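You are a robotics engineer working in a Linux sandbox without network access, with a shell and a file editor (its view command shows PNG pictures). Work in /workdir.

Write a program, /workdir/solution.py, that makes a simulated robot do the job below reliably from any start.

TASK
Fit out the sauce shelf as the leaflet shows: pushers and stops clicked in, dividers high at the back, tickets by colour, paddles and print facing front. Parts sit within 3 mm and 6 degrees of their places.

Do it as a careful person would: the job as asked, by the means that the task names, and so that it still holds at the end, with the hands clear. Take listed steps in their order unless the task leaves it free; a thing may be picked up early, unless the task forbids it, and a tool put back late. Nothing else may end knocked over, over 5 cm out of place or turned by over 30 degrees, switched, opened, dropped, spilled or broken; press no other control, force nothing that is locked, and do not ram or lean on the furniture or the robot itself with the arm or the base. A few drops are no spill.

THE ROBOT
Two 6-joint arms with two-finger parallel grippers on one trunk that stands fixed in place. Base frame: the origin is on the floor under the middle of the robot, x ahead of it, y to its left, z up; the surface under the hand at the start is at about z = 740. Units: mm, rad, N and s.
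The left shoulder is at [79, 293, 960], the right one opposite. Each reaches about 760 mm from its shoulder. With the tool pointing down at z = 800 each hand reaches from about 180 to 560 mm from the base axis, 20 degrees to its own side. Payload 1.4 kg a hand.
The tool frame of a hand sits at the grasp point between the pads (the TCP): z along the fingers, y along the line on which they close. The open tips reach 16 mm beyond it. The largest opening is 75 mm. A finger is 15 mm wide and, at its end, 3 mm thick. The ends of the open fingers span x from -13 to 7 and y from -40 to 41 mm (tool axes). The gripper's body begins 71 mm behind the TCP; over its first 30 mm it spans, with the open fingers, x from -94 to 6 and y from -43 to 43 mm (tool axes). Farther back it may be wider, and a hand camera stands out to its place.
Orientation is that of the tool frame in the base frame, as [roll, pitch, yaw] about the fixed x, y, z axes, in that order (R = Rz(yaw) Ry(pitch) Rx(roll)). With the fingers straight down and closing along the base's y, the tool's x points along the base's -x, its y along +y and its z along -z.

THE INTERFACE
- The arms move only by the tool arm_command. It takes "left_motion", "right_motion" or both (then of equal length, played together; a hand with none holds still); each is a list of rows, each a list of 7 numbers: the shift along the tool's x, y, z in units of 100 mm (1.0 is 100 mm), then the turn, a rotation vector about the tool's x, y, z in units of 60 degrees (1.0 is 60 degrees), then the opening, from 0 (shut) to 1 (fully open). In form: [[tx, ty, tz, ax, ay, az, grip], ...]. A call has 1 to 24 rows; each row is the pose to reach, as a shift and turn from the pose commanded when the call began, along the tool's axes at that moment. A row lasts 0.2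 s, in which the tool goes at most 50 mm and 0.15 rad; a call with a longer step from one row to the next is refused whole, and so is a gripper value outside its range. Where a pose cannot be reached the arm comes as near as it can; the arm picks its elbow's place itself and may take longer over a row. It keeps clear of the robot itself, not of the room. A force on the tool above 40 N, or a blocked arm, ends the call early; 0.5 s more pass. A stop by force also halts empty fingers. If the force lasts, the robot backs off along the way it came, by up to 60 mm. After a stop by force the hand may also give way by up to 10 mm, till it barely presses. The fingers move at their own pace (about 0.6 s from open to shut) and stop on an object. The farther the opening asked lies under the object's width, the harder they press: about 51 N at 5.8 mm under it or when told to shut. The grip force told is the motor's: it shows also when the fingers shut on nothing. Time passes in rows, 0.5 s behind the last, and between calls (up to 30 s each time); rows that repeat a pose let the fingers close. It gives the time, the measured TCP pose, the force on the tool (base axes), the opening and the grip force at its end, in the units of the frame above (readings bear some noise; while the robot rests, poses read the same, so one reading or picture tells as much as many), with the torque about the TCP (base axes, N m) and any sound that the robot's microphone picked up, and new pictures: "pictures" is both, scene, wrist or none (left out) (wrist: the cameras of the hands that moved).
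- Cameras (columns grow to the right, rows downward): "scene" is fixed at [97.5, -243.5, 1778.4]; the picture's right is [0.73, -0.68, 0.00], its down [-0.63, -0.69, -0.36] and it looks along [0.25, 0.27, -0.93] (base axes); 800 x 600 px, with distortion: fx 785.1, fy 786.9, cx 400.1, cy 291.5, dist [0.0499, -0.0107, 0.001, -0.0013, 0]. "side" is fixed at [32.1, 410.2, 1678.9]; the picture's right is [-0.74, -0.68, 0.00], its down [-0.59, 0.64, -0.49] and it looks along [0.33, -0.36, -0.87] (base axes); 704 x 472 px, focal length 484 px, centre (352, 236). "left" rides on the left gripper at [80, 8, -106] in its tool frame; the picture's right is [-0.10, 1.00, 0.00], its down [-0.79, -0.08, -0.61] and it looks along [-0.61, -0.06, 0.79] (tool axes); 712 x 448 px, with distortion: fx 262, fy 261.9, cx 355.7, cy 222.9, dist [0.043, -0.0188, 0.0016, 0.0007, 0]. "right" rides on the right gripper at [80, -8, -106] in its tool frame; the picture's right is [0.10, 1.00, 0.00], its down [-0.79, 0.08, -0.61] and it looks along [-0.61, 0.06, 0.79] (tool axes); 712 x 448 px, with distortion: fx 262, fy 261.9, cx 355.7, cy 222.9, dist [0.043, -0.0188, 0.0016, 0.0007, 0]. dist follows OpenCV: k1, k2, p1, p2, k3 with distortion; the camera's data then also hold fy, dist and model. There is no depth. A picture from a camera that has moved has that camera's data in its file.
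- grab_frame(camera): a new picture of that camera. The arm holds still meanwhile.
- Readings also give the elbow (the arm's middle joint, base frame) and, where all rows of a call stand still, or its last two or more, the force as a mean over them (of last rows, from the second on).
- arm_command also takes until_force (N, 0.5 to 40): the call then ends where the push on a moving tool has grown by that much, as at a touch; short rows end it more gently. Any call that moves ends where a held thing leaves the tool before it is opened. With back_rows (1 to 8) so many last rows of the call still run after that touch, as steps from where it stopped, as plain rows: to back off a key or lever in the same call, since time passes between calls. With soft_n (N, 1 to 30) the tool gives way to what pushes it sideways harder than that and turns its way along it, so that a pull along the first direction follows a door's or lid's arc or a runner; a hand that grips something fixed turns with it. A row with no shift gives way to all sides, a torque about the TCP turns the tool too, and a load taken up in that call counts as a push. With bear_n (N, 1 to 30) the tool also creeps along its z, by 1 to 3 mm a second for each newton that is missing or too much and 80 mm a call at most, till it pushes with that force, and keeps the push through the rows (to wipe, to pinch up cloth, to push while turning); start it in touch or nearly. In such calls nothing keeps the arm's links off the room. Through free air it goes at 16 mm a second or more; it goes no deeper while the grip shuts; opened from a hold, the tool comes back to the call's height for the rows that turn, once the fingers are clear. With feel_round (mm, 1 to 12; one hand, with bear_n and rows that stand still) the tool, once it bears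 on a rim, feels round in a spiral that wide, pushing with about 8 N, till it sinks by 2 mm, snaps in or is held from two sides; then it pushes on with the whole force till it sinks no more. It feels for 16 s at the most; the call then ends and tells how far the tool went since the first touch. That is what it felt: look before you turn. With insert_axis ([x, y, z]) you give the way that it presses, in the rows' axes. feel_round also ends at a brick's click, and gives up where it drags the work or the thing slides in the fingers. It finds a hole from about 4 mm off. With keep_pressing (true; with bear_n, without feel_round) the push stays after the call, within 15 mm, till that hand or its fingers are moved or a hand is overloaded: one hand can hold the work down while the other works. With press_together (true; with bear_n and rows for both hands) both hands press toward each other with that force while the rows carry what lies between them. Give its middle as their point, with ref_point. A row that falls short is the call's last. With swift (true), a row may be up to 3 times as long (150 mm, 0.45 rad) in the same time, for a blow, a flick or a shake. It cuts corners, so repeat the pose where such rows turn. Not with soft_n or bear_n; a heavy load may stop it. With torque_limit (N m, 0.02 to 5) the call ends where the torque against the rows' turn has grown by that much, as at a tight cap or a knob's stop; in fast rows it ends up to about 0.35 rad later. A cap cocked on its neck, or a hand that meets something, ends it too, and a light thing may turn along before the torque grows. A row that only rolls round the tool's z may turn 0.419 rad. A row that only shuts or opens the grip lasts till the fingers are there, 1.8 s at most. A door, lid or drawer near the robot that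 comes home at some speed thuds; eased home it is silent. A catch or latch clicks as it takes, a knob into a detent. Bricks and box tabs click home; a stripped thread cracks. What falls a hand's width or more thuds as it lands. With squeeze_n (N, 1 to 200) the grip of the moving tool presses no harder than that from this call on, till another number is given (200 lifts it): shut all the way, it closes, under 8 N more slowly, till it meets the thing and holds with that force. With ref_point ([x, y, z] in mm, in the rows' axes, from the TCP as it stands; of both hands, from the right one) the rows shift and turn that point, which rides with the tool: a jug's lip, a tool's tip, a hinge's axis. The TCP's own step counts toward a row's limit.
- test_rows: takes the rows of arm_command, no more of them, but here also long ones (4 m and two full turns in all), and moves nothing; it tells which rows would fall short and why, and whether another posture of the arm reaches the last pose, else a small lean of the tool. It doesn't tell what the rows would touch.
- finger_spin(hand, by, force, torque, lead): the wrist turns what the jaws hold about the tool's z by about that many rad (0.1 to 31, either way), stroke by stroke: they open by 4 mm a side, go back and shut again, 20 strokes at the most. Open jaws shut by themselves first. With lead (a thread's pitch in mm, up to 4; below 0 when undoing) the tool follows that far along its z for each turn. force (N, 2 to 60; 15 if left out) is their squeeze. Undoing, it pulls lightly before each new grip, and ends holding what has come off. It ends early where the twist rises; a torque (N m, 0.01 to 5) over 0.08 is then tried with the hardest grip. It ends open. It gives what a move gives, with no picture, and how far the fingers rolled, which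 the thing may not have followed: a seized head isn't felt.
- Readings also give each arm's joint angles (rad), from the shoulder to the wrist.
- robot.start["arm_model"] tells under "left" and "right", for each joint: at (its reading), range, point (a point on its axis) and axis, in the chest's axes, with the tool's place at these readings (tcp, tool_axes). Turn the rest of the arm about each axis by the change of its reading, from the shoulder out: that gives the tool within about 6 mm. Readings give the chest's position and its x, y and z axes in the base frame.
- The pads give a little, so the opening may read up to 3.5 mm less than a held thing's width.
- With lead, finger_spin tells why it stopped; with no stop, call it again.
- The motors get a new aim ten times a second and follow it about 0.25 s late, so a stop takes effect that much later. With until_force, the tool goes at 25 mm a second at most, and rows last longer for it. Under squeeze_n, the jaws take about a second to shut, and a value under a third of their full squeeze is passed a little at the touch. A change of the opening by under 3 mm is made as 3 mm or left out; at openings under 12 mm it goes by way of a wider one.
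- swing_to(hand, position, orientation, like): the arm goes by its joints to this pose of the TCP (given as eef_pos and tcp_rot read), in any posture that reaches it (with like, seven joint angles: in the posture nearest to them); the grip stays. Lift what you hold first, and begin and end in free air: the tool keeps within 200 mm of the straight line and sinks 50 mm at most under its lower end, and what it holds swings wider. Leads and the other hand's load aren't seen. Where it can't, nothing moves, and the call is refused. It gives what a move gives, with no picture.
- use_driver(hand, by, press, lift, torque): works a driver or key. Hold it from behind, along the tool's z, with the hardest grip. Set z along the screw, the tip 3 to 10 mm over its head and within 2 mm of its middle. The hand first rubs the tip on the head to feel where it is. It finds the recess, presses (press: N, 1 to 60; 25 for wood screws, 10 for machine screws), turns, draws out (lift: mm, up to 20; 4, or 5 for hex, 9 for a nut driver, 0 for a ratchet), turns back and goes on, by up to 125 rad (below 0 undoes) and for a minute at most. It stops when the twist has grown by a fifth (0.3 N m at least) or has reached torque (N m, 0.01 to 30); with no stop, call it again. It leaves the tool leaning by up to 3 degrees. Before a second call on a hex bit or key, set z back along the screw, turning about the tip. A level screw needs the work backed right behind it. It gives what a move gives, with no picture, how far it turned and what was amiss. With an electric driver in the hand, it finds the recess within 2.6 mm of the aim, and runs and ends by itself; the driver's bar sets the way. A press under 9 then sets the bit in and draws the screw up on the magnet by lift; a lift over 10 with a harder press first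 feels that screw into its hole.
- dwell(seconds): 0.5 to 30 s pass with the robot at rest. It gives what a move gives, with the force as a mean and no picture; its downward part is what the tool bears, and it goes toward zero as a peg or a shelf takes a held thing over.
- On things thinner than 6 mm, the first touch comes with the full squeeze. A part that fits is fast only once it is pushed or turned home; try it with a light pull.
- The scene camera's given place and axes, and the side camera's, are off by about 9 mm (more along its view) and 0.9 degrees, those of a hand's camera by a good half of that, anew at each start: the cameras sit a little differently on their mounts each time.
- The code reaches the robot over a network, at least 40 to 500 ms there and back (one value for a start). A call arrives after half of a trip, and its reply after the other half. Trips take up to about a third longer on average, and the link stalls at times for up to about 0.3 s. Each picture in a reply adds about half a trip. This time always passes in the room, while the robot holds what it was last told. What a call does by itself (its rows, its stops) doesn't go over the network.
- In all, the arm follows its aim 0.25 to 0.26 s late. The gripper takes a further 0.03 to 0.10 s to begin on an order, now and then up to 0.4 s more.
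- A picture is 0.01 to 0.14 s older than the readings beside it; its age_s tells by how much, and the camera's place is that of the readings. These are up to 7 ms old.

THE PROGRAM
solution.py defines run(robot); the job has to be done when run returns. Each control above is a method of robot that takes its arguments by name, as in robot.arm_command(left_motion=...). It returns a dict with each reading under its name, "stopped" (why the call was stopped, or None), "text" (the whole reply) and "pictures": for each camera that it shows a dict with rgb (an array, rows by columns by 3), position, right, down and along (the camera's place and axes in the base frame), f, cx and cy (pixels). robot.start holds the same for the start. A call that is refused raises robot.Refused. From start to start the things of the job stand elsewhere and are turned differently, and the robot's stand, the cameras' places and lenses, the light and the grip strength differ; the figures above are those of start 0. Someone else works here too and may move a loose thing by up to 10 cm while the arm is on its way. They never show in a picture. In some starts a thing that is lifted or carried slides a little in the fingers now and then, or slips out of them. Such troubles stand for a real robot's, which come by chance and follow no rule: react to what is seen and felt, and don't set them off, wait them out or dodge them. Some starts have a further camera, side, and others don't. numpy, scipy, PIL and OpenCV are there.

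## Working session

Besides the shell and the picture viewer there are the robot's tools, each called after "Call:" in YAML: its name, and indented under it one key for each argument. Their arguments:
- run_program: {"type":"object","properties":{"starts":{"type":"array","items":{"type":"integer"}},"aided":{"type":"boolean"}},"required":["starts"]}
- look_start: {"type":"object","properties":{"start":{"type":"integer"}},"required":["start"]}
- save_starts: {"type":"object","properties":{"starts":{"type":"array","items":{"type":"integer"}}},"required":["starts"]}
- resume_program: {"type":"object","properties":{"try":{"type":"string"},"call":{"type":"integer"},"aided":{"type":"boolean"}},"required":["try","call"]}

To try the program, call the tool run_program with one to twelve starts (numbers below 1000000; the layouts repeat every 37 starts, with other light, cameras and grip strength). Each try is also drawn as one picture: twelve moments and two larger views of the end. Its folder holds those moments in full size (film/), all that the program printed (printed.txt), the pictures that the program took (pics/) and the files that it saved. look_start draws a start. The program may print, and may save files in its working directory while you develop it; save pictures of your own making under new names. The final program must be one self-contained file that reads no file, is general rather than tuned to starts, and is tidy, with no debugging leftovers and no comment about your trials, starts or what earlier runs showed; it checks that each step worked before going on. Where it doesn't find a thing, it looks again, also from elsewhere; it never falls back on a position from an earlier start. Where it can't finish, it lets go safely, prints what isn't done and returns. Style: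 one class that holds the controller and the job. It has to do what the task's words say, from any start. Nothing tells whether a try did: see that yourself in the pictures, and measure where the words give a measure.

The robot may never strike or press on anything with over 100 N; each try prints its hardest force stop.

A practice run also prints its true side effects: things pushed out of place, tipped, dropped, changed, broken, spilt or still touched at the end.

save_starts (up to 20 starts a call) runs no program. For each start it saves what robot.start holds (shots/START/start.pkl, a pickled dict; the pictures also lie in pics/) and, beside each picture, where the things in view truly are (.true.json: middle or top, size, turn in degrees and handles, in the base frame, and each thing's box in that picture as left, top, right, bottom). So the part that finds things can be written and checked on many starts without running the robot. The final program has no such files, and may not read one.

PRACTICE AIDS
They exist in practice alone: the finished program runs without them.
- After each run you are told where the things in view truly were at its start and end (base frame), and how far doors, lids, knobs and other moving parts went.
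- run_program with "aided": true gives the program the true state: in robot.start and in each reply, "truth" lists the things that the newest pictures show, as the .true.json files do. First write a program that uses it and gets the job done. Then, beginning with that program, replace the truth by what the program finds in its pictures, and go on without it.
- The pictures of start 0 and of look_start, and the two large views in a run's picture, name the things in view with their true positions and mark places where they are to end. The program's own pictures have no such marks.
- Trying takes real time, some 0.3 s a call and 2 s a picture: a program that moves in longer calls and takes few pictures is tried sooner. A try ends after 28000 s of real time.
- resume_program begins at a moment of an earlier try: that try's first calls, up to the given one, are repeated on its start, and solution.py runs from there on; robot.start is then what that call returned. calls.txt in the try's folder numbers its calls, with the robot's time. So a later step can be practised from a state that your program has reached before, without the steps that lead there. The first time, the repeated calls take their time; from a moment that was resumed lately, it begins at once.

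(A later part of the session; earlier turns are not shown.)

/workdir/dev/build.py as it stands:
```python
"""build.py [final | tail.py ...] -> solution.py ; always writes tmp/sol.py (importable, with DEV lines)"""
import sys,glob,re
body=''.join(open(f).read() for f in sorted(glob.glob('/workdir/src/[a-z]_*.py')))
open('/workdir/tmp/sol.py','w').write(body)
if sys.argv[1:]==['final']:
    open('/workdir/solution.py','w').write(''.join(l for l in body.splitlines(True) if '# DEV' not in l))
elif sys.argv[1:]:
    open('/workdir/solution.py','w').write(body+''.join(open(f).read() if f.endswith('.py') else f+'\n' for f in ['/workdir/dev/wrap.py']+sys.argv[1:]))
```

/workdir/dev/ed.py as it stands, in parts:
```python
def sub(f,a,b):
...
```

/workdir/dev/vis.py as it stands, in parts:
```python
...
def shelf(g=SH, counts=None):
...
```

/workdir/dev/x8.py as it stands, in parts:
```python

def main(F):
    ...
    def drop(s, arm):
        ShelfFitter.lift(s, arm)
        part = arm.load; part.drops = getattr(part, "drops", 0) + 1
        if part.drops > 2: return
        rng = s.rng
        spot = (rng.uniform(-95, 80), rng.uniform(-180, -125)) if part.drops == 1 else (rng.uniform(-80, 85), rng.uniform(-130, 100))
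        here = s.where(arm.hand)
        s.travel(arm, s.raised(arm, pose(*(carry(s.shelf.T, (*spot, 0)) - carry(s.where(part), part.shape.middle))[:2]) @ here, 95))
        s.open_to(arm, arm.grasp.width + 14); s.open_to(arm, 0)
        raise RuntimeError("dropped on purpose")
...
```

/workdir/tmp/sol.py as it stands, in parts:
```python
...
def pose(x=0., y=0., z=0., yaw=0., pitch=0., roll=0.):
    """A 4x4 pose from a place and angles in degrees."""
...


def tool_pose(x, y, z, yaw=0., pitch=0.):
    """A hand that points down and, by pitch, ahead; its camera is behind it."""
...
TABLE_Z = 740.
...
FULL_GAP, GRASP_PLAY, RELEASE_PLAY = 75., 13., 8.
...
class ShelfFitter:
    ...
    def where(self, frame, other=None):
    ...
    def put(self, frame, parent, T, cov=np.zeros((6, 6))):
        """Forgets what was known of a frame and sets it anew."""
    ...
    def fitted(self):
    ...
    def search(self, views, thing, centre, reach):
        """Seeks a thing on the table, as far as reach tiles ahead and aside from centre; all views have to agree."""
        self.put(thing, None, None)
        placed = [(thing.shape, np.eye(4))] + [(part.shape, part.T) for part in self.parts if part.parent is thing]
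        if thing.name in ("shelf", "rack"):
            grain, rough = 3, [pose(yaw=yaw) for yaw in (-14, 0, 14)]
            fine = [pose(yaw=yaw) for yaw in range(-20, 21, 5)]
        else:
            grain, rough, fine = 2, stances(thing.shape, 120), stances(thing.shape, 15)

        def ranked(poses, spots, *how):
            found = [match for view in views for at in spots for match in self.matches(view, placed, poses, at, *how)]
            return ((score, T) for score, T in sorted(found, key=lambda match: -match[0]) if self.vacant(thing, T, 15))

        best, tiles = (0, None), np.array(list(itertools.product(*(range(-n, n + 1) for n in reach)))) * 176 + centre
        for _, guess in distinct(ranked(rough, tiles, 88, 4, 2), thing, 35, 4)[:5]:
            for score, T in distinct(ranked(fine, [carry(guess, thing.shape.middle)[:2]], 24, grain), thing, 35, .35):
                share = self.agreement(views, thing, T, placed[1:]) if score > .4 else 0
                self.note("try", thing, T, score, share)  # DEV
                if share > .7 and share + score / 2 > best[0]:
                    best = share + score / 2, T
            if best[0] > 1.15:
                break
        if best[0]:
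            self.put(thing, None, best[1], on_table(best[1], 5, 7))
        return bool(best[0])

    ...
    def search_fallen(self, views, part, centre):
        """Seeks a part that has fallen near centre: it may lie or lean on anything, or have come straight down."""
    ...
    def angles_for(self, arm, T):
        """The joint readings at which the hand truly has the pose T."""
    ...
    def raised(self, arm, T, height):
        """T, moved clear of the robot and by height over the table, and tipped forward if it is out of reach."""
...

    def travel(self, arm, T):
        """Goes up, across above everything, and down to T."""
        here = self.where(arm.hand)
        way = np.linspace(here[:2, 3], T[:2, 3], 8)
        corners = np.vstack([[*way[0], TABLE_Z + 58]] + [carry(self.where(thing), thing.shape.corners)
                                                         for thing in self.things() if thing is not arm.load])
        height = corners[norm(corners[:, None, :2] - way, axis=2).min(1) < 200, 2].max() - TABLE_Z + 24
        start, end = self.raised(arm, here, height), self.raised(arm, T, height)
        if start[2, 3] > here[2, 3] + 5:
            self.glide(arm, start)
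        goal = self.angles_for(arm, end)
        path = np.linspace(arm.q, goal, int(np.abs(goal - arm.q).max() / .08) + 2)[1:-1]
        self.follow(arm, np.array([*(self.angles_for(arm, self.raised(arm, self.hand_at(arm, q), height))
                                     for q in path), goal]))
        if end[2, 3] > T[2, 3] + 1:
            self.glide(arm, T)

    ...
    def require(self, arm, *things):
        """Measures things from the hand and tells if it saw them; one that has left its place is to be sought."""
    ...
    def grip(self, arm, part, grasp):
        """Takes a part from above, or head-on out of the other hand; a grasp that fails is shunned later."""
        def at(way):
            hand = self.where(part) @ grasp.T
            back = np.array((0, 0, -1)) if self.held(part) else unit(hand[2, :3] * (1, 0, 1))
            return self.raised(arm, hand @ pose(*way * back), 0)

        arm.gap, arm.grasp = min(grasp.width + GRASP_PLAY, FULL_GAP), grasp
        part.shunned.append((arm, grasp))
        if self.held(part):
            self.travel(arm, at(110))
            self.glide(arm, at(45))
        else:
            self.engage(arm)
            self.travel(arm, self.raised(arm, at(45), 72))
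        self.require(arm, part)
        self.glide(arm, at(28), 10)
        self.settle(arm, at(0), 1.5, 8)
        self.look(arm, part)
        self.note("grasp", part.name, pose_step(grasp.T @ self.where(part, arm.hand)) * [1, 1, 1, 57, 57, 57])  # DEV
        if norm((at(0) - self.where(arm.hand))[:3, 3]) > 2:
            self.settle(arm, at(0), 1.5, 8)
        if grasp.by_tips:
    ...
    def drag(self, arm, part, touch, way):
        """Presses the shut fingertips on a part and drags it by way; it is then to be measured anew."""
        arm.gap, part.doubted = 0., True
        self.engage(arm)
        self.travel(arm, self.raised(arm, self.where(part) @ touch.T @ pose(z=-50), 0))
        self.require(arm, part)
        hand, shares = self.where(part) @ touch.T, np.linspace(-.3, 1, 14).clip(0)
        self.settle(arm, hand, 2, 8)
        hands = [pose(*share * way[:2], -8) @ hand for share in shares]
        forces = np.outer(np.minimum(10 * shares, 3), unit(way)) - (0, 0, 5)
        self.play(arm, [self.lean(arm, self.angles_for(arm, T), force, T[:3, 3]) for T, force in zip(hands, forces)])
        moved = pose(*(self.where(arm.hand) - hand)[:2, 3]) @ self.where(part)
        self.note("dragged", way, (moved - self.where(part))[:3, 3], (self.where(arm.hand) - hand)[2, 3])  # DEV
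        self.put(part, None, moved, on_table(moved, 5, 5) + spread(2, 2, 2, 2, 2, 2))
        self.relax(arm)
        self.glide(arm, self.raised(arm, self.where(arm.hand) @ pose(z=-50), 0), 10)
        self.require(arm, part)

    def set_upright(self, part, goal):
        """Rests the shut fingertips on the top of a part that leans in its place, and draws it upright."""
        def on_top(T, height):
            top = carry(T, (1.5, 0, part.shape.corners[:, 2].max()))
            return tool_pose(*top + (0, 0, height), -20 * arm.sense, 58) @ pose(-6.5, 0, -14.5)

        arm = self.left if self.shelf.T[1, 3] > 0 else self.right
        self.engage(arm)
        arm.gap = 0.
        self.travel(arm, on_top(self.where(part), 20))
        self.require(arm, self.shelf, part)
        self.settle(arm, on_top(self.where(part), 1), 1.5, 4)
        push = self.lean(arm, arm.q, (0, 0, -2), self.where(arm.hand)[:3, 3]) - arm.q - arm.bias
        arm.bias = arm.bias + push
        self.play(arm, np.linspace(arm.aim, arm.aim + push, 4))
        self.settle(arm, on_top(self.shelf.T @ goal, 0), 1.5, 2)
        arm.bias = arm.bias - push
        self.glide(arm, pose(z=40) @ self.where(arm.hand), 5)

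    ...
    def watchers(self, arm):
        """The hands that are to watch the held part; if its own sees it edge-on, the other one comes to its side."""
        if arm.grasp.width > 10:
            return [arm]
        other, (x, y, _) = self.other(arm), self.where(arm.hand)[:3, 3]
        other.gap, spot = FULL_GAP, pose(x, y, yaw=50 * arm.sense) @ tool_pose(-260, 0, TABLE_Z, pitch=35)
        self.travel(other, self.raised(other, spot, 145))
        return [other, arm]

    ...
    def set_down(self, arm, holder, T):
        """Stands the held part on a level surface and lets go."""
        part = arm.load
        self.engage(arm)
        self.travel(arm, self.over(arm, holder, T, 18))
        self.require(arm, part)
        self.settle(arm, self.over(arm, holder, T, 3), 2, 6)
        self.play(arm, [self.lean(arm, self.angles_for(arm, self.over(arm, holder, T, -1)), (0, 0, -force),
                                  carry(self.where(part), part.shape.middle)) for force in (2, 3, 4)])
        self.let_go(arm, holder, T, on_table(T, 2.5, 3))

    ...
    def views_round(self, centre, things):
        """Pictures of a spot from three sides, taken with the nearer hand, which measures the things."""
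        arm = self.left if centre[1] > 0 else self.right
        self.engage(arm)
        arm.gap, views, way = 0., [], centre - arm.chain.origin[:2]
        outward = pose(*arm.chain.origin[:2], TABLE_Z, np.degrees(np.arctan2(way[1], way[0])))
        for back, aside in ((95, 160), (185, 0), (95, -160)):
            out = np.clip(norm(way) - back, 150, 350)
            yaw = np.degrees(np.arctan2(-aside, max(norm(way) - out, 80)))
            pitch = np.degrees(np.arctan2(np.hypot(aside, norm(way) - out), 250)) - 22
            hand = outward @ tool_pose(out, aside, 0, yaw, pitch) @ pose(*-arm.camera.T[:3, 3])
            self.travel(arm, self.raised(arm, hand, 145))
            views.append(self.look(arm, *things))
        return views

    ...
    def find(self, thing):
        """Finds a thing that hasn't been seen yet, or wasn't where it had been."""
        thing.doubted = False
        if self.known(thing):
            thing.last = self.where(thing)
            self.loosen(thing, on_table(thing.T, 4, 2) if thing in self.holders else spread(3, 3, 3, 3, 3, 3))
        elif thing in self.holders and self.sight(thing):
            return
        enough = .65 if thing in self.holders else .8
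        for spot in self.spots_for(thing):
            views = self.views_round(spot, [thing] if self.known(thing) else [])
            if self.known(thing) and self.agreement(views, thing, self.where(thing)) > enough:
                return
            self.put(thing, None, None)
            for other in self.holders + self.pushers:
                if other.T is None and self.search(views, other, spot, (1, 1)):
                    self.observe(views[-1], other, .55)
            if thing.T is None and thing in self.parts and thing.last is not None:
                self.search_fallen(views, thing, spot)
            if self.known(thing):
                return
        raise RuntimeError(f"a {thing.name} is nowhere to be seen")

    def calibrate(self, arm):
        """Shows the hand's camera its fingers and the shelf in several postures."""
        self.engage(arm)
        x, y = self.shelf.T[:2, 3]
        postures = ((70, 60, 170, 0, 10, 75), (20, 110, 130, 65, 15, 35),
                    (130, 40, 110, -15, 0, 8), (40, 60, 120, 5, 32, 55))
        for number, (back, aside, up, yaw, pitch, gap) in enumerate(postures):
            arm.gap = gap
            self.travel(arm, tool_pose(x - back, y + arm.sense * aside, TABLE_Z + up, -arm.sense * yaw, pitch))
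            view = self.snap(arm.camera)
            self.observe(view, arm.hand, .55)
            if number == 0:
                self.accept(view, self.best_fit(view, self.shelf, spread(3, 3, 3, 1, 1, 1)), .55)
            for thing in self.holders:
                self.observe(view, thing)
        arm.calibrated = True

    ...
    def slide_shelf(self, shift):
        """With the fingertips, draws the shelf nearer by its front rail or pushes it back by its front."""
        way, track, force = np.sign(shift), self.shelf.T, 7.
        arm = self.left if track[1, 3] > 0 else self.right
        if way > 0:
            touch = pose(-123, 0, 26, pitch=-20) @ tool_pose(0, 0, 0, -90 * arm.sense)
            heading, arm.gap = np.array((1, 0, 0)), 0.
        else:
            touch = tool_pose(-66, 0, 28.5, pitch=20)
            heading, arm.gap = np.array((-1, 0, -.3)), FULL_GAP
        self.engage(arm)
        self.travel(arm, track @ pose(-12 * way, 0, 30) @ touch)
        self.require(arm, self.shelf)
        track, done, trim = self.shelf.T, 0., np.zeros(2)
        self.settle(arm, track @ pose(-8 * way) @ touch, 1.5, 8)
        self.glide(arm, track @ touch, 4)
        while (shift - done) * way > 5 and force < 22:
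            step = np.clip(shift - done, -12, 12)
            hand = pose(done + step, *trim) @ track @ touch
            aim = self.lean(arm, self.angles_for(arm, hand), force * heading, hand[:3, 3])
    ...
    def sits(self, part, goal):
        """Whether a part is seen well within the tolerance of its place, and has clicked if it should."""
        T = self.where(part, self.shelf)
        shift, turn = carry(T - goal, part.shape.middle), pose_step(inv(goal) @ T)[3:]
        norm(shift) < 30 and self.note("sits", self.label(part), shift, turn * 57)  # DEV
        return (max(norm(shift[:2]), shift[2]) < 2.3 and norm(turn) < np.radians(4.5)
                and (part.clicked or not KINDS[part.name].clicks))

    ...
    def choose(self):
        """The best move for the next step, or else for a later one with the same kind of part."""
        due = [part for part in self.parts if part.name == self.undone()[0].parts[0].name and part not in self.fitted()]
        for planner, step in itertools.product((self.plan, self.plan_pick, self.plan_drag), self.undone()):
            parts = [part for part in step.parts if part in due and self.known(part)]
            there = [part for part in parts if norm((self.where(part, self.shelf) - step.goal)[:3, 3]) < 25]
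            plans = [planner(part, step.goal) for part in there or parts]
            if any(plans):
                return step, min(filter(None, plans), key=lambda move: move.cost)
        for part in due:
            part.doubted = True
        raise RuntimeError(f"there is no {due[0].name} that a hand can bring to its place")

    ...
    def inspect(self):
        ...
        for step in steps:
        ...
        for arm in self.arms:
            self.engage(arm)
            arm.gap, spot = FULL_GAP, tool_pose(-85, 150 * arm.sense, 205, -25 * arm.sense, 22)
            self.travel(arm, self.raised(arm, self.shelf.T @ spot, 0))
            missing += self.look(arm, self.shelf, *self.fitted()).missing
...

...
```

```bash
cd /workdir && cat dev/ed.py && python - <<'E'
import sys; sys.path.insert(0,'dev')
from ed import *
sub('e','''    def travel(self, arm, T):
        """Goes up, across above everything, and down to T."""''','''    def travel(self, arm, T, gap=None):
        """Goes up, across above everything while the fingers take a new gap, if any, and down to T."""''')
sub('e','''        goal = self.angles_for(arm, end)
''','''        goal, arm.gap = self.angles_for(arm, end), arm.gap if gap is None else gap
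''')
sub('g','''        arm.gap, arm.grasp = min(grasp.width + GRASP_PLAY, FULL_GAP), grasp
''','''        gap, arm.grasp = min(grasp.width + GRASP_PLAY, FULL_GAP), grasp
''')
sub('g','self.travel(arm, at(110))','self.travel(arm, at(110), gap)')
sub('g','self.travel(arm, self.raised(arm, at(45), 72))','self.travel(arm, self.raised(arm, at(45), 72), gap)')
sub('g','arm.gap, part.doubted = 0., True','part.doubted = True')
sub('g','touch.T @ pose(z=-50), 0))\n        self.require(arm, part)\n        hand','touch.T @ pose(z=-50), 0), 0)\n        self.require(arm, part)\n        hand')
sub('g','''        arm.gap = 0.
        self.travel(arm, on_top(self.where(part), 20))''','''        self.travel(arm, on_top(self.where(part), 20), 0)''')
sub('g','other.gap, spot = FULL_GAP, pose(x','spot = pose(x')
sub('g','self.travel(other, self.raised(other, spot, 145))','self.travel(other, self.raised(other, spot, 145), FULL_GAP)')
sub('h','arm.gap, views, way = 0., [], centre','views, way = [], centre')
sub('h','250)) - 22','250)) - 17')
sub('h','self.travel(arm, self.raised(arm, hand, 145))','self.travel(arm, self.raised(arm, hand, 145), FULL_GAP)')
sub('h','''            arm.gap = gap
            self.travel(arm, tool_pose(x - back, y + arm.sense * aside, TABLE_Z + up, -arm.sense * yaw, pitch))''','''            self.travel(arm, tool_pose(x - back, y + arm.sense * aside, TABLE_Z + up, -arm.sense * yaw, pitch), gap)''')
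sub('h','heading, arm.gap = np.array((1, 0, 0)), 0.','heading, gap = np.array((1, 0, 0)), 0')
sub('h','heading, arm.gap = np.array((-1','heading, gap = np.array((-1')
sub('h','self.travel(arm, track @ pose(-12 * way, 0, 30) @ touch)','self.travel(arm, track @ pose(-12 * way, 0, 30) @ touch, gap)')
sub('h','arm.gap, spot = FULL_GAP, tool_pose(-85','spot = tool_pose(-85')
sub('h','self.travel(arm, self.raised(arm, self.shelf.T @ spot, 0))','self.travel(arm, self.raised(arm, self.shelf.T @ spot, 0), FULL_GAP)')
sub('h','np.radians(4.5)','np.radians(5.5)')
sub('h','''Whether a part is seen well within the tolerance''','''Whether a part is seen within the tolerance''')
sub('h','''            if thing.T is None and thing in self.parts and thing.last is not None:
                self.search_fallen(views, thing, spot)
''','')
sub('h','''            self.put(thing, None, None)
            for other''','''            self.put(thing, None, None)
            if thing in self.parts and thing.last is not None:
                self.search_fallen(views, thing, spot)
            for other''')
E
python dev/build.py; awk 'length>120 && !/# DEV/' tmp/sol.py; cat src/a_geometry.py
```

```text
def sub(f,a,b):
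    import glob
    p=glob.glob('/workdir/src/'+f+'*.py')[0]; s=open(p).read(); assert s.count(a)>=1,(f,a); open(p,'w').write(s.replace(a,b))
def cut(f,a,b,new):
    import glob
    p=glob.glob('/workdir/src/'+f+'*.py')[0]; s=open(p).read(); i=s.index(a); j=s.index(b,i) if b else len(s); open(p,'w').write(s[:i]+new+s[j:])
"""Fits out the sauce shelf in the leaflet's order: pushers, stops, dividers, tickets, header.

One Kalman filter holds the errors of both arms, the cameras' mounts and the pose of every thing.
Each picture refines it by fitting the things' outlines to the edges seen.  Lengths are in mm.
"""
import functools
import itertools
from types import SimpleNamespace as Record

import cv2
import numpy as np
from numpy.linalg import inv, norm
from scipy.spatial import ConvexHull
from scipy.spatial.transform import Rotation


# ---------------------------------------------------------------- poses

def pose(x=0., y=0., z=0., yaw=0., pitch=0., roll=0.):
    """A 4x4 pose from a place and angles in degrees."""
    T = np.eye(4)
    T[:3, :3] = Rotation.from_euler("xyz", [roll, pitch, yaw], degrees=True).as_matrix()
    T[:3, 3] = x, y, z
    return T


def tool_pose(x, y, z, yaw=0., pitch=0.):
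    """A hand that points down and, by pitch, ahead; its camera is behind it."""
    return pose(x, y, z, yaw, 180 - pitch)


def step_pose(step):
    """The pose that a small step (a shift and a rotation vector, made together) leads to."""
    turn = np.array(step[3:], float)
    T = np.eye(4)
    T[:3, :3] = cv2.Rodrigues(turn)[0]
    T[:3, 3] = cv2.Rodrigues(turn / 2)[0] @ step[:3]
    return T


def pose_step(T):
    turn = Rotation.from_matrix(T[:3, :3]).as_rotvec()
    return np.r_[T[:3, 3] @ cv2.Rodrigues(turn / 2)[0], turn]


def adjoint(T):
    """Turns a small step in the frame T into the same step in T's parent frame."""
    A = np.zeros((6, 6))
    A[:3, :3] = A[3:, 3:] = T[:3, :3]
    A[:3, 3:] = np.cross(T[:3, 3], T[:3, :3].T).T
    return A


def carry(T, points):
    return np.asarray(points, float) @ T[:3, :3].T + T[:3, 3]


def unit(v):
    return v / (norm(v, axis=-1, keepdims=True) + 1e-9)


def spread(x, y, z, roll, pitch, yaw):
    """The covariance of a pose from its deviations in mm and degrees."""
    return np.diag(np.r_[x, y, z, np.radians([roll, pitch, yaw])] ** 2)


def seen_from(T, cov):
    """A covariance of steps in a frame, as one of steps in the frame T that lies in it."""
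    return adjoint(inv(T)) @ cov @ adjoint(inv(T)).T


def on_table(T, shift, turn):
    """The covariance of the pose T of a thing that may have slid and turned on a level surface."""
    return seen_from(pose(*-T[:3, 3]) @ T, spread(shift, shift, .05, .02, .02, turn))


def in_hand(T, shift, turn):
    """The covariance of the pose T of a thing that may have slid and turned between the pads."""
    return seen_from(T, spread(shift, .1, shift, .1, turn, .1))


# ---------------------------------------------------------------- arm kinematics

STIFFNESS = np.array([80., 80., 80., 10., 10., 10.])       # of the joints' servos, N m / rad
FRICTION = np.array([4.5, 15., 11., 10., 6., 6.]) / 1000   # how far from its aim a joint can stick, rad
TRAIL = np.array([2.5, 14., 8., 6., 6., 5.]) / 1000       # how far behind its aim it comes to rest, rad
LINK_MASSES = (0., 1.4, .9, .45, .4, .7)                   # kg
JOINT_AXES = np.eye(3)[[2, 1, 1, 1, 0, 2]]


def arm_chain(model, chest):
    """Link lengths and joint ranges of an arm, with all angles zero when it points straight up."""
    moving = [i for i, axis in enumerate(model["axis"]) if norm(axis) > .5]
    points, axes, at, ranges = (np.array(model[key])[moving] for key in ("point", "axis", "at", "range"))
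    tool = pose(*np.add(model["tcp"], chest))
    tool[:3, :3] = Rotation.from_matrix(np.transpose(model["tool_axes"])).as_matrix()
    points = points + chest
    wrist = points[5] + axes[5] * ((points[4] - points[5]) @ axes[5])
    links = np.zeros((6, 3))
    links[0, 0] = norm((points[1] - points[0])[:2])
    links[1:4, 2] = norm(np.diff([*points[1:4], wrist], axis=0), axis=1)
    links[5] = (tool[:3, 3] - wrist) @ tool[:3, :3]
    chain = Record(origin=np.r_[points[0, :2], points[1, 2]], links=links)
    q = joint_angles(chain, tool)
    sense = np.sign((forward(chain, q)[1][3:].T * axes).sum(1))
    chain.low, chain.high = np.sort(q[:, None] + sense[:, None] * (ranges - at[:, None])).T
    chain.low[2] = max(chain.low[2], .1)
    return chain


def forward(chain, q):
    """The tool's pose, the joints' twists (6x6) and the torques that gravity puts on the joints."""
    T, origins, axes = pose(*chain.origin), [chain.origin], []
    for axis, angle, link in zip(JOINT_AXES, q, chain.links):
        axes.append(T[:3, :3] @ axis)
        T[:3, :3] = T[:3, :3] @ cv2.Rodrigues(axis * angle)[0]
        T[:3, 3] += T[:3, :3] @ link
        origins.append(T[:3, 3].copy())
    origins = np.array(origins)
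    twists = np.c_[np.cross(origins[:6], axes), axes].T
    weights = np.outer(LINK_MASSES, [0, 0, -9.81e-3])
    loads = np.c_[weights, np.cross((origins[:6] + origins[1:]) / 2, weights)]
    return T, twists, np.tril(loads @ twists).sum(0)


def joint_angles(chain, T, straightest=1.):
    """The joint angles, elbow up, for one tool pose or many; out of reach the elbow is nearly straight."""
    R = T[..., :3, :3]
    x, y, z = np.moveaxis(T[..., :3, 3] - R @ chain.links[5] - chain.origin, -1, 0)
    upper, fore, last = chain.links[1:4, 2]
    swing = np.arctan2(y, x)
    cos, sin = np.cos(swing)[..., None], np.sin(swing)[..., None]
    ahead, aside, up = cos * R[..., 0, :] + sin * R[..., 1, :], cos * R[..., 1, :] - sin * R[..., 0, :], R[..., 2, :]
    lean = np.arctan2(ahead[..., 2], up[..., 2]) % (2 * np.pi)
    hinge = np.cos(lean)[..., None] * ahead - np.sin(lean)[..., None] * up
    out, rise = np.hypot(x, y) - chain.links[0, 0] - last * np.sin(lean), z - last * np.cos(lean)
    elbow = np.arccos(np.clip((out ** 2 + rise ** 2 - upper ** 2 - fore ** 2) / (2 * upper * fore), -1, straightest))
    shoulder = np.arctan2(out, rise) - np.arctan2(fore * np.sin(elbow), upper + fore * np.cos(elbow))
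    return np.stack([swing, shoulder, elbow, lean - shoulder - elbow, -np.arcsin(np.clip(aside[..., 2], -1, 1)),
                     np.arctan2(-hinge[..., 1], hinge[..., 0])], -1)
```

```bash
cd /workdir && python - <<'E'
import sys; sys.path.insert(0,'dev')
from ed import *
sub('e','''while the fingers take a new gap, if any, and''','''while empty fingers take a new gap, if any, and''')
sub('e','''        goal, arm.gap = self.angles_for(arm, end), arm.gap if gap is None else gap
''','''        if gap is not None and not arm.load:
            arm.gap = gap
        goal = self.angles_for(arm, end)
''')
s=open('dev/x8.py').read()
s=s.replace('''        part = arm.load; part.drops = getattr(part, "drops", 0) + 1
''','''        part = arm.load
        if any(getattr(p, "drops", 0) for p in s.pushers if p is not part and not any(p is f for f in s.fitted())): return
        part.drops = getattr(part, "drops", 0) + 1
''').replace('= 10','= 12').replace('< 10','< 12')
open('dev/x8.py','w').write(s)
E
python dev/build.py dev/x8.py; awk 'length>120 && !/# DEV/' tmp/sol.py; free -m
```

```text
               total        used        free      shared  buff/cache   available
Mem:            3984         359        3282          13         584        3625
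Swap:              0           0           0
```

Call:
run_program:
  starts: [7404,7406,7408,7421,7426,7432]

```text
start 7404: the program ran to its end; ended at 743 s after 456 calls; force stops 0; side effects: none; picture: runs/066_start7404/film.png
truly, at the start (base frame, mm): lane divider middle [500.0, 181.0, 775.0], turned -90.0 degrees; lane divider middle [500.0, 223.0, 775.0], turned -90.0 degrees; lane divider middle [500.0, 265.0, 775.0], turned -90.0 degrees; lane divider middle [500.0, 307.0, 775.0], turned -90.0 degrees; marinara ticket middle [565.0, -383.0, 758.0], turned -90.0 degrees; pesto ticket middle [625.0, -383.0, 758.0], turned -90.0 degrees; alfredo ticket middle [505.0, -383.0, 758.0], turned -90.0 degrees; header sign middle [500.0, 353.0, 800.0], turned 0.0 degrees; pusher middle [352.0, -209.0, 769.0], turned -75.0 degrees; front stop middle [505.0, -287.0, 766.0], turned -90.0 degrees; pusher middle [357.0, -345.0, 759.0], turned 34.0 degrees; front stop middle [565.0, -287.0, 766.0], turned -90.0 degrees; pusher middle [427.0, -435.0, 759.0], turned 82.0 degrees; front stop middle [625.0, -287.0, 766.0], turned -90.0 degrees; sealed dip cup middle [385.0, 498.0, 760.0], turned -90.0 degrees; frozen spinach stromboli middle [525.0, 498.0, 756.0], turned -93.0 degrees
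truly, at the end (base frame, mm): lane divider middle [500.0, 181.0, 775.0], turned -90.0 degrees; lane divider middle [500.0, 223.0, 775.0], turned -90.0 degrees; lane divider middle [500.0, 265.0, 775.0], turned -90.0 degrees; lane divider middle [500.0, 307.0, 775.0], turned -90.0 degrees; marinara ticket middle [565.0, -383.0, 758.0], turned -90.0 degrees; pesto ticket middle [625.0, -383.0, 758.0], turned -90.0 degrees; alfredo ticket middle [505.0, -383.0, 758.0], turned -90.0 degrees; header sign middle [500.0, 353.0, 800.0], turned 0.0 degrees; pusher middle [504.0, 48.0, 783.0], turned -90.0 degrees; front stop middle [505.0, -287.0, 766.0], turned -90.0 degrees; pusher middle [502.0, -128.0, 783.0], turned -91.0 degrees; front stop middle [565.0, -287.0, 766.0], turned -90.0 degrees; pusher middle [503.0, -40.0, 783.0], turned -90.0 degrees; front stop middle [625.0, -287.0, 766.0], turned -90.0 degrees; sealed dip cup middle [385.0, 498.0, 760.0], turned -90.0 degrees; brown pizza box left front ear middle [354.0, 648.0, 741.0], turned to 0.0 degrees (shut 90.0, open 0.0)
truly, parts that move: brown pizza box left front ear turns from 90 (shut) to 0 (open) degrees: 0 at the start, 0 to 0 on the way, 0 at the end
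Mishap: dropped on purpose
Mishap: dropped on purpose
Mishap: dropped on purpose
Mishap: dropped on purpose
calls 456 robot t 742.7 real 636 in calls 537

start 7406: the program ran to its end; ended at 1340 s after 553 calls; force stops 0; side effects: none; picture: runs/066_start7406/film.png
truly, at the start (base frame, mm): lane divider middle [400.0, 231.0, 775.0], turned -90.0 degrees; lane divider middle [400.0, 273.0, 775.0], turned -90.0 degrees; lane divider middle [400.0, 315.0, 775.0], turned -90.0 degrees; lane divider middle [400.0, 357.0, 775.0], turned -90.0 degrees; marinara ticket middle [465.0, -333.0, 758.0], turned -90.0 degrees; pesto ticket middle [525.0, -333.0, 758.0], turned -90.0 degrees; alfredo ticket middle [405.0, -333.0, 758.0], turned -90.0 degrees; header sign middle [400.0, 403.0, 800.0], turned 0.0 degrees; pusher middle [330.0, -209.0, 769.0], turned -90.0 degrees; front stop middle [405.0, -237.0, 766.0], turned -90.0 degrees; pusher middle [241.0, -276.0, 769.0], turned -105.0 degrees; front stop middle [465.0, -237.0, 766.0], turned -90.0 degrees; pusher middle [248.0, -380.0, 769.0], turned -110.0 degrees; front stop middle [525.0, -237.0, 766.0], turned -90.0 degrees; sauce shelf middle [410.0, 10.0, 752.0], turned -90.0 degrees; sauce shelf leaflet middle [690.0, -46.0, 873.0], turned -88.0 degrees
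truly, at the end (base frame, mm): lane divider middle [400.0, 231.0, 775.0], turned -90.0 degrees; lane divider middle [400.0, 273.0, 775.0], turned -90.0 degrees; lane divider middle [400.0, 315.0, 775.0], turned -90.0 degrees; lane divider middle [400.0, 357.0, 775.0], turned -90.0 degrees; marinara ticket middle [465.0, -333.0, 758.0], turned -90.0 degrees; pesto ticket middle [525.0, -333.0, 758.0], turned -90.0 degrees; alfredo ticket middle [405.0, -333.0, 758.0], turned -90.0 degrees; header sign middle [400.0, 403.0, 800.0], turned 0.0 degrees; pusher middle [559.0, -179.0, 761.0], turned 140.0 degrees; front stop middle [405.0, -237.0, 766.0], turned -90.0 degrees; pusher middle [492.0, 97.0, 783.0], turned -90.0 degrees; front stop middle [465.0, -237.0, 766.0], turned -90.0 degrees; pusher middle [491.0, 9.0, 783.0], turned -90.0 degrees; front stop middle [528.0, -238.0, 766.0], turned -90.0 degrees; sealed dip cup middle [285.0, 548.0, 760.0], turned -90.0 degrees; frozen spinach stromboli middle [425.0, 548.0, 756.0], turned -93.0 degrees
Mishap: dropped on purpose
Mishap: there is no pusher that a hand can bring to its place
Mishap: there is no pusher that a hand can bring to its place
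Mishap: the pusher isn't where it was
Mishap: the pusher isn't where it was
Mishap: the pusher isn't where it was
Mishap: the pusher isn't where it was
Mishap: the pusher isn't where it was
Mishap: the pusher isn't where it was
Mishap: the pusher isn't where it was
Mishap: the pusher isn't where it was
Mishap: the pusher isn't where it was
Not fitted: pusher
Fitted, but not passed by a last inspection: pusher, pusher
calls 553 robot t 1340.1 real 1229 in calls 720

start 7408: the program ran to its end; ended at 572 s after 361 calls; force stops 0; side effects: none; picture: runs/066_start7408/film.png
truly, at the start (base frame, mm): lane divider middle [400.0, 131.0, 775.0], turned -90.0 degrees; lane divider middle [400.0, 173.0, 775.0], turned -90.0 degrees; lane divider middle [400.0, 215.0, 775.0], turned -90.0 degrees; lane divider middle [400.0, 257.0, 775.0], turned -90.0 degrees; marinara ticket middle [465.0, -433.0, 758.0], turned -90.0 degrees; pesto ticket middle [525.0, -433.0, 758.0], turned -90.0 degrees; alfredo ticket middle [405.0, -433.0, 758.0], turned -90.0 degrees; header sign middle [400.0, 303.0, 800.0], turned 0.0 degrees; pusher middle [242.0, -247.0, 769.0], turned -69.0 degrees; front stop middle [405.0, -337.0, 766.0], turned -90.0 degrees; pusher middle [271.0, -371.0, 769.0], turned -101.0 degrees; front stop middle [465.0, -337.0, 766.0], turned -90.0 degrees; pusher middle [347.0, -456.0, 769.0], turned -76.0 degrees; front stop middle [525.0, -337.0, 766.0], turned -90.0 degrees; sauce shelf middle [410.0, -90.0, 752.0], turned -90.0 degrees; sauce shelf leaflet middle [678.0, -25.0, 873.0], turned -94.0 degrees
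truly, at the end (base frame, mm): lane divider middle [400.0, 131.0, 775.0], turned -90.0 degrees; lane divider middle [400.0, 173.0, 775.0], turned -90.0 degrees; lane divider middle [400.0, 215.0, 775.0], turned -90.0 degrees; lane divider middle [400.0, 257.0, 775.0], turned -90.0 degrees; marinara ticket middle [465.0, -433.0, 758.0], turned -90.0 degrees; pesto ticket middle [525.0, -433.0, 758.0], turned -90.0 degrees; alfredo ticket middle [405.0, -433.0, 758.0], turned -90.0 degrees; header sign middle [400.0, 303.0, 800.0], turned 0.0 degrees; pusher middle [487.0, -89.0, 783.0], turned -90.0 degrees; front stop middle [405.0, -338.0, 766.0], turned -91.0 degrees; pusher middle [487.0, -1.0, 783.0], turned -90.0 degrees; front stop middle [465.0, -337.0, 766.0], turned -90.0 degrees; pusher middle [487.0, -177.0, 783.0], turned -90.0 degrees; front stop middle [525.0, -337.0, 766.0], turned -90.0 degrees; sealed dip cup middle [285.0, 448.0, 760.0], turned -90.0 degrees; brown pizza box left front ear middle [254.0, 598.0, 741.0], turned to 0.0 degrees (shut 90.0, open 0.0)
truly, parts that move: brown pizza box left front ear turns from 90 (shut) to 0 (open) degrees: 0 at the start, 0 to 0 on the way, 0 at the end
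Mishap: dropped on purpose
Mishap: the pusher isn't where it was
Mishap: dropped on purpose
calls 361 robot t 571.7 real 509 in calls 414

start 7421: the program ran to its end; ended at 807 s after 465 calls; force stops 0; side effects: none; picture: runs/066_start7421/film.png
truly, at the start (base frame, mm): lane divider middle [500.0, 281.0, 775.0], turned -90.0 degrees; lane divider middle [500.0, 323.0, 775.0], turned -90.0 degrees; lane divider middle [500.0, 365.0, 775.0], turned -90.0 degrees; lane divider middle [500.0, 407.0, 775.0], turned -90.0 degrees; marinara ticket middle [565.0, -283.0, 758.0], turned -90.0 degrees; pesto ticket middle [625.0, -283.0, 758.0], turned -90.0 degrees; alfredo ticket middle [505.0, -283.0, 758.0], turned -90.0 degrees; header sign middle [500.0, 453.0, 800.0], turned 0.0 degrees; pusher middle [361.0, -161.0, 759.0], turned 112.0 degrees; front stop middle [505.0, -187.0, 766.0], turned -90.0 degrees; pusher middle [387.0, -253.0, 769.0], turned -89.0 degrees; front stop middle [565.0, -187.0, 766.0], turned -90.0 degrees; pusher middle [420.0, -346.0, 769.0], turned -85.0 degrees; front stop middle [625.0, -187.0, 766.0], turned -90.0 degrees; sauce shelf middle [510.0, 60.0, 752.0], turned -90.0 degrees; punch carrier middle [545.0, -685.0, 751.0], turned -90.0 degrees
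truly, at the end (base frame, mm): lane divider middle [500.0, 281.0, 775.0], turned -90.0 degrees; lane divider middle [500.0, 323.0, 775.0], turned -90.0 degrees; lane divider middle [500.0, 365.0, 775.0], turned -90.0 degrees; lane divider middle [500.0, 407.0, 775.0], turned -90.0 degrees; marinara ticket middle [565.0, -283.0, 758.0], turned -90.0 degrees; pesto ticket middle [625.0, -283.0, 758.0], turned -90.0 degrees; alfredo ticket middle [505.0, -283.0, 758.0], turned -90.0 degrees; header sign middle [500.0, 453.0, 800.0], turned 0.0 degrees; pusher middle [510.0, -26.0, 783.0], turned -88.0 degrees; front stop middle [505.0, -187.0, 766.0], turned -90.0 degrees; pusher middle [508.0, 62.0, 783.0], turned -88.0 degrees; front stop middle [565.0, -187.0, 766.0], turned -90.0 degrees; pusher middle [505.0, 150.0, 783.0], turned -88.0 degrees; front stop middle [625.0, -187.0, 766.0], turned -90.0 degrees; sealed dip cup middle [385.0, 598.0, 760.0], turned -90.0 degrees; brown pizza box left front ear middle [354.0, 748.0, 741.0], turned to 0.0 degrees (shut 90.0, open 0.0)
truly, parts that move: brown pizza box left front ear turns from 90 (shut) to 0 (open) degrees: 0 at the start, 0 to 0 on the way, 0 at the end
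Mishap: dropped on purpose
Mishap: dropped on purpose
Mishap: dropped on purpose
Mishap: dropped on purpose
calls 465 robot t 806.5 real 643 in calls 536

start 7426: the program ran to its end; ended at 468 s after 303 calls; force stops 0; side effects: none; picture: runs/066_start7426/film.png
truly, at the start (base frame, mm): lane divider middle [500.0, 181.0, 775.0], turned -90.0 degrees; lane divider middle [500.0, 223.0, 775.0], turned -90.0 degrees; lane divider middle [500.0, 265.0, 775.0], turned -90.0 degrees; lane divider middle [500.0, 307.0, 775.0], turned -90.0 degrees; marinara ticket middle [565.0, -383.0, 758.0], turned -90.0 degrees; pesto ticket middle [625.0, -383.0, 758.0], turned -90.0 degrees; alfredo ticket middle [505.0, -383.0, 758.0], turned -90.0 degrees; header sign middle [500.0, 353.0, 800.0], turned 0.0 degrees; pusher middle [343.0, -255.0, 769.0], turned -62.0 degrees; front stop middle [505.0, -287.0, 766.0], turned -90.0 degrees; pusher middle [432.0, -275.0, 769.0], turned -118.0 degrees; front stop middle [565.0, -287.0, 766.0], turned -90.0 degrees; pusher middle [357.0, -401.0, 769.0], turned -75.0 degrees; front stop middle [625.0, -287.0, 766.0], turned -90.0 degrees; sealed dip cup middle [385.0, 498.0, 760.0], turned -90.0 degrees; frozen spinach stromboli middle [525.0, 498.0, 756.0], turned -93.0 degrees
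truly, at the end (base frame, mm): lane divider middle [500.0, 181.0, 775.0], turned -90.0 degrees; lane divider middle [500.0, 223.0, 775.0], turned -90.0 degrees; lane divider middle [500.0, 265.0, 775.0], turned -90.0 degrees; lane divider middle [500.0, 307.0, 775.0], turned -90.0 degrees; marinara ticket middle [565.0, -383.0, 758.0], turned -90.0 degrees; pesto ticket middle [625.0, -383.0, 758.0], turned -90.0 degrees; alfredo ticket middle [505.0, -383.0, 758.0], turned -90.0 degrees; header sign middle [500.0, 353.0, 800.0], turned 0.0 degrees; pusher middle [507.0, 46.0, 783.0], turned -91.0 degrees; front stop middle [507.0, -288.0, 766.0], turned -90.0 degrees; pusher middle [504.0, -130.0, 783.0], turned -91.0 degrees; front stop middle [568.0, -288.0, 766.0], turned -90.0 degrees; pusher middle [506.0, -42.0, 783.0], turned -91.0 degrees; front stop middle [625.0, -287.0, 766.0], turned -90.0 degrees; sealed dip cup middle [385.0, 498.0, 760.0], turned -90.0 degrees; brown pizza box left front ear middle [354.0, 648.0, 741.0], turned to 0.0 degrees (shut 90.0, open 0.0)
truly, parts that move: brown pizza box left front ear turns from 90 (shut) to 0 (open) degrees: 0 at the start, 0 to 0 on the way, 0 at the end
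Mishap: dropped on purpose
Mishap: dropped on purpose
calls 303 robot t 468.4 real 415 in calls 339

start 7432: the program ran to its end; ended at 1398 s after 550 calls; force stops 0; side effects: lanes pusher on the floor; picture: runs/066_start7432/film.png
truly, at the start (base frame, mm): lane divider middle [500.0, 231.0, 775.0], turned -90.0 degrees; lane divider middle [500.0, 273.0, 775.0], turned -90.0 degrees; lane divider middle [500.0, 315.0, 775.0], turned -90.0 degrees; lane divider middle [500.0, 357.0, 775.0], turned -90.0 degrees; marinara ticket middle [565.0, -333.0, 758.0], turned -90.0 degrees; pesto ticket middle [625.0, -333.0, 758.0], turned -90.0 degrees; alfredo ticket middle [505.0, -333.0, 758.0], turned -90.0 degrees; header sign middle [500.0, 403.0, 800.0], turned 0.0 degrees; pusher middle [394.0, -218.0, 769.0], turned -97.0 degrees; front stop middle [505.0, -237.0, 766.0], turned -90.0 degrees; pusher middle [412.0, -298.0, 769.0], turned -82.0 degrees; front stop middle [565.0, -237.0, 766.0], turned -90.0 degrees; pusher middle [337.0, -325.0, 769.0], turned -96.0 degrees; front stop middle [625.0, -237.0, 766.0], turned -90.0 degrees; sealed dip cup middle [385.0, 548.0, 760.0], turned -90.0 degrees; frozen spinach stromboli middle [525.0, 548.0, 756.0], turned -93.0 degrees
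truly, at the end (base frame, mm): lane divider middle [500.0, 231.0, 775.0], turned -90.0 degrees; lane divider middle [500.0, 273.0, 775.0], turned -90.0 degrees; lane divider middle [500.0, 315.0, 775.0], turned -90.0 degrees; lane divider middle [500.0, 357.0, 775.0], turned -90.0 degrees; marinara ticket middle [565.0, -333.0, 758.0], turned -90.0 degrees; pesto ticket middle [625.0, -333.0, 758.0], turned -90.0 degrees; alfredo ticket middle [505.0, -333.0, 758.0], turned -90.0 degrees; header sign middle [500.0, 403.0, 800.0], turned 0.0 degrees; pusher middle [437.0, -183.0, 29.0], turned 53.0 degrees; front stop middle [505.0, -237.0, 766.0], turned -90.0 degrees; pusher middle [515.0, 98.0, 783.0], turned -90.0 degrees; front stop middle [565.0, -237.0, 766.0], turned -90.0 degrees; pusher middle [517.0, 10.0, 783.0], turned -89.0 degrees; front stop middle [625.0, -237.0, 766.0], turned -90.0 degrees; sealed dip cup middle [385.0, 548.0, 760.0], turned -90.0 degrees; brown pizza box left front ear middle [354.0, 698.0, 741.0], turned to 0.0 degrees (shut 90.0, open 0.0)
truly, parts that move: brown pizza box left front ear turns from 90 (shut) to 0 (open) degrees: 0 at the start, 0 to 0 on the way, 0 at the end
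Mishap: dropped on purpose
Mishap: there is no pusher that a hand can bring to its place
Mishap: the pusher isn't where it was
Mishap: the pusher isn't where it was
Mishap: the pusher isn't where it was
Mishap: the pusher isn't where it was
Mishap: the pusher isn't where it was
Mishap: the pusher isn't where it was
Mishap: the pusher isn't where it was
Mishap: the pusher isn't where it was
Mishap: the pusher isn't where it was
Mishap: the pusher isn't where it was
Not fitted: pusher
Fitted, but not passed by a last inspection: pusher, pusher
calls 550 robot t 1398.3 real 1182 in calls 745
```

```bash
cd /workdir && export OMP_NUM_THREADS=1; cp -r runs/066_* tmp/keep/; df -h . | tail -1; for s in 7406 7432 7408; do echo == $s; grep "MISHAP\|move \|gap\|drag" tmp/keep/066_start$s/log.txt | cut -c1-150 | head -14; done; grep -n "" tmp/keep/066_start7432/log.txt | awk -F'[][]' '$2>=95 && $2<=125' | grep -v "fit rack\|fit shelf" | cut -c1-170 | head -40
```

```text
/dev/vda        252G  9.6G   72G  12% /
== 7406
[70] move pusher1 right cost 10.40 [ 0.33  0.   38.12] [ 0.26  0.   -0.97] to [-15.35   0.    14.  ] [1. 0. 0.] False
[89] MISHAP dropped on purpose
[123] move pusher0 right cost 11.20 [ 1.42  0.   39.37] [-0.13  0.   -0.99] to [ 248.33 -160.76  740.  ] [ 0.5  -0.87  0.  ] False
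[147] move pusher0 left cost 5.34 [ 0.33  0.   38.12] [ 0.26  0.   -0.97] to [48. 88. 14.] [1. 0. 0.] True
[179] move pusher2 right cost 11.69 [ 1.42  0.   39.37] [-0.13  0.   -0.99] to [ 248.33 -160.76  740.  ] [ 0.5  -0.87  0.  ] False
[205] move pusher2 left cost 5.44 [ 0.33  0.   38.12] [ 0.26  0.   -0.97] to [48.  0. 14.] [1. 0. 0.] True
[238] MISHAP there is no pusher that a hand can bring to its place
[254] MISHAP there is no pusher that a hand can bring to its place
[270] move pusher1 right cost 82.02 [-23.6 -19.1  29. ] [ 0.5   0.87 -0.  ] to [ -0.76 -81.57  34.78] [ 0.    0.97 -0.26] False
[275] MISHAP the pusher isn't where it was
[303] move pusher1 right cost 43.68 [-5.  13.1 37.1] [-0.   -0.87 -0.5 ] to [  -6.83 -104.19   34.78] [-0.48 -0.84 -0.26] False
[308] MISHAP the pusher isn't where it was
[337] move pusher1 right cost 43.64 [-5.  13.1 37.1] [-0.   -0.87 -0.5 ] to [  -6.83 -104.19   34.78] [-0.48 -0.84 -0.26] False
[342] MISHAP the pusher isn't where it was
== 7432
[73] move pusher1 right cost 8.46 [-23.71   0.    48.55] [ 0.61  0.   -0.79] to [48. 88. 14.] [1. 0. 0.] True
[92] MISHAP dropped on purpose
[113] move pusher0 right cost 8.64 [-23.71   0.    48.55] [ 0.61  0.   -0.79] to [48. 88. 14.] [1. 0. 0.] True
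[146] move pusher2 right cost 8.44 [-23.17   0.    50.12] [ 0.26  0.   -0.97] to [48.  0. 14.] [1. 0. 0.] True
[179] MISHAP there is no pusher that a hand can bring to its place
[195] move pusher1 left cost 36.66 [ -5.  -10.9  37.1] [ 0.    0.5  -0.87] to [-18.67  -5.76  14.  ] [ 0.5  -0.87  0.  ] False
[202] MISHAP the pusher isn't where it was
[240] move pusher1 right cost 42.87 [-17.38  21.67  29.  ] [ 0.26 -0.97  0.  ] to [ -0.39 -82.95  34.78] [ 0.48 -0.84 -0.26] False
[245] MISHAP the pusher isn't where it was
[283] move pusher1 right cost 42.87 [-17.38  21.67  29.  ] [ 0.26 -0.97  0.  ] to [ -0.39 -82.95  34.78] [ 0.48 -0.84 -0.26] False
[288] MISHAP the pusher isn't where it was
[326] move pusher1 right cost 42.89 [-17.38  21.67  29.  ] [ 0.26 -0.97  0.  ] to [ -0.39 -82.95  34.78] [ 0.48 -0.84 -0.26] False
[331] MISHAP the pusher isn't where it was
[360] move pusher1 right cost 12.63 [-16.92  -0.    51.37] [ 0.13 -0.   -0.99] to [ 338.33 -205.76  740.  ] [ 0.5  -0.87  0.  ] False
== 7408
[63] move pusher2 right cost 5.82 [ 0.33  0.   38.12] [ 0.26  0.   -0.97] to [48. 88. 14.] [1. 0. 0.] True
[81] MISHAP dropped on purpose
[102] move pusher0 right cost 11.07 [ 1.42  0.   39.37] [-0.13  0.   -0.99] to [ 295.76 -376.67  740.  ] [0.87 0.5  0.  ] False
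[106] MISHAP the pusher isn't where it was
[121] move pusher0 right cost 10.55 [ 1.  0. 39.] [ 0.  0. -1.] to [ 295.76 -331.67  740.  ] [0.87 0.5  0.  ] False
[144] move pusher0 right cost 5.70 [ 0.33  0.   38.12] [ 0.26  0.   -0.97] to [48. 88. 14.] [1. 0. 0.] True
[175] move pusher1 right cost 10.73 [ 1.42  0.   39.37] [-0.13  0.   -0.99] to [ 245.   -238.35  740.  ] [0. 1. 0.] False
[199] move pusher1 right cost 5.32 [ 0.33  0.   38.12] [ 0.26  0.   -0.97] to [48.  0. 14.] [1. 0. 0.] True
[231] move pusher2 right cost 41.70 [-23.42  19.62  29.  ] [ 0.38 -0.92  0.  ] to [ -5.81 -72.83  34.78] [ 0.84 -0.48 -0.26] False
[250] MISHAP dropped on purpose
[271] move pusher2 right cost 48.02 [-19.5  -22.24  29.  ] [ 0.71  0.71 -0.  ] to other hand False
[286] move over left cost 28.18 [ 1.42  0.   39.37] [-0.13  0.   -0.99] at [398.62 107.96 932.57] [-0.    0.94 -0.34] [-0.1  -0.42 -0.9 ] False
[319] move pusher2 right cost 7.30 [ 1.42  0.   39.37] [-0.13  0.   -0.99] to [ 48. -88.  14.] [1. 0. 0.] True
103:[98] MARK 0
106:[103]   fit pusher1 BAD sh 0.48 n 163 blur 5.0 chi 19 [ 7.27  1.79 -4.17  2.36 10.16 -0.46]
107:[103]   fit pusher1 BAD sh 0.43 n 158 blur 8.5 chi 24 [ 1.2   9.16  4.51 10.11 -7.08 10.93]
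111:[108]   fit pusher1 BAD sh 0.30 n 142 blur 4.9 chi 8 [ 1.15 -2.34  5.36  0.15 -0.89  6.11]
112:[108]   fit pusher1 BAD sh 0.35 n 150 blur 8.5 chi 11 [-0.56 19.45  5.31 -2.03 -0.6   2.37]
116:[113]   fit pusher1 BAD sh 0.45 n 176 blur 5.1 chi 26 [ 3.41  0.73 -0.32  9.23 -1.89 11.59]
117:[113]   fit pusher1 BAD sh 0.45 n 184 blur 9.2 chi 22 [ 14.21 -12.16   5.6    6.44  -7.66   5.14]
118:[113]    try pusher1 [381.14 -91.69 718.57] [ 0.5  -0.85 -0.16] 0.30 0.83
119:[113]    try pusher1 [386.01 -45.67 724.75] [ 0.81  0.58 -0.01] 0.30 0.83
120:[113] move pusher0 right cost 8.64 [-23.71   0.    48.55] [ 0.61  0.   -0.79] to [48. 88. 14.] [1. 0. 0.] True
124:[117]   fit pusher0 OK  sh 0.98 n 134 blur 0.8 chi 7 [ 1.04 -0.37 -0.07  0.   -0.    0.08]
125:[119] settle [ 0.95 -0.62  0.73] [ 0.85 -2.06  0.29 -3.77  2.92 -0.78] [-2.88 -6.55  2.15 -4.98  1.17 -1.21]
128:[121]   fit pusher0 OK  sh 1.00 n 63 blur 0.4 chi 3 [ 0.5  -0.14 -0.15  0.01 -0.02  0.02]
129:[121] grasp pusher [ 1.44 -1.09  0.97 -0.13 -0.3  -0.11]
```

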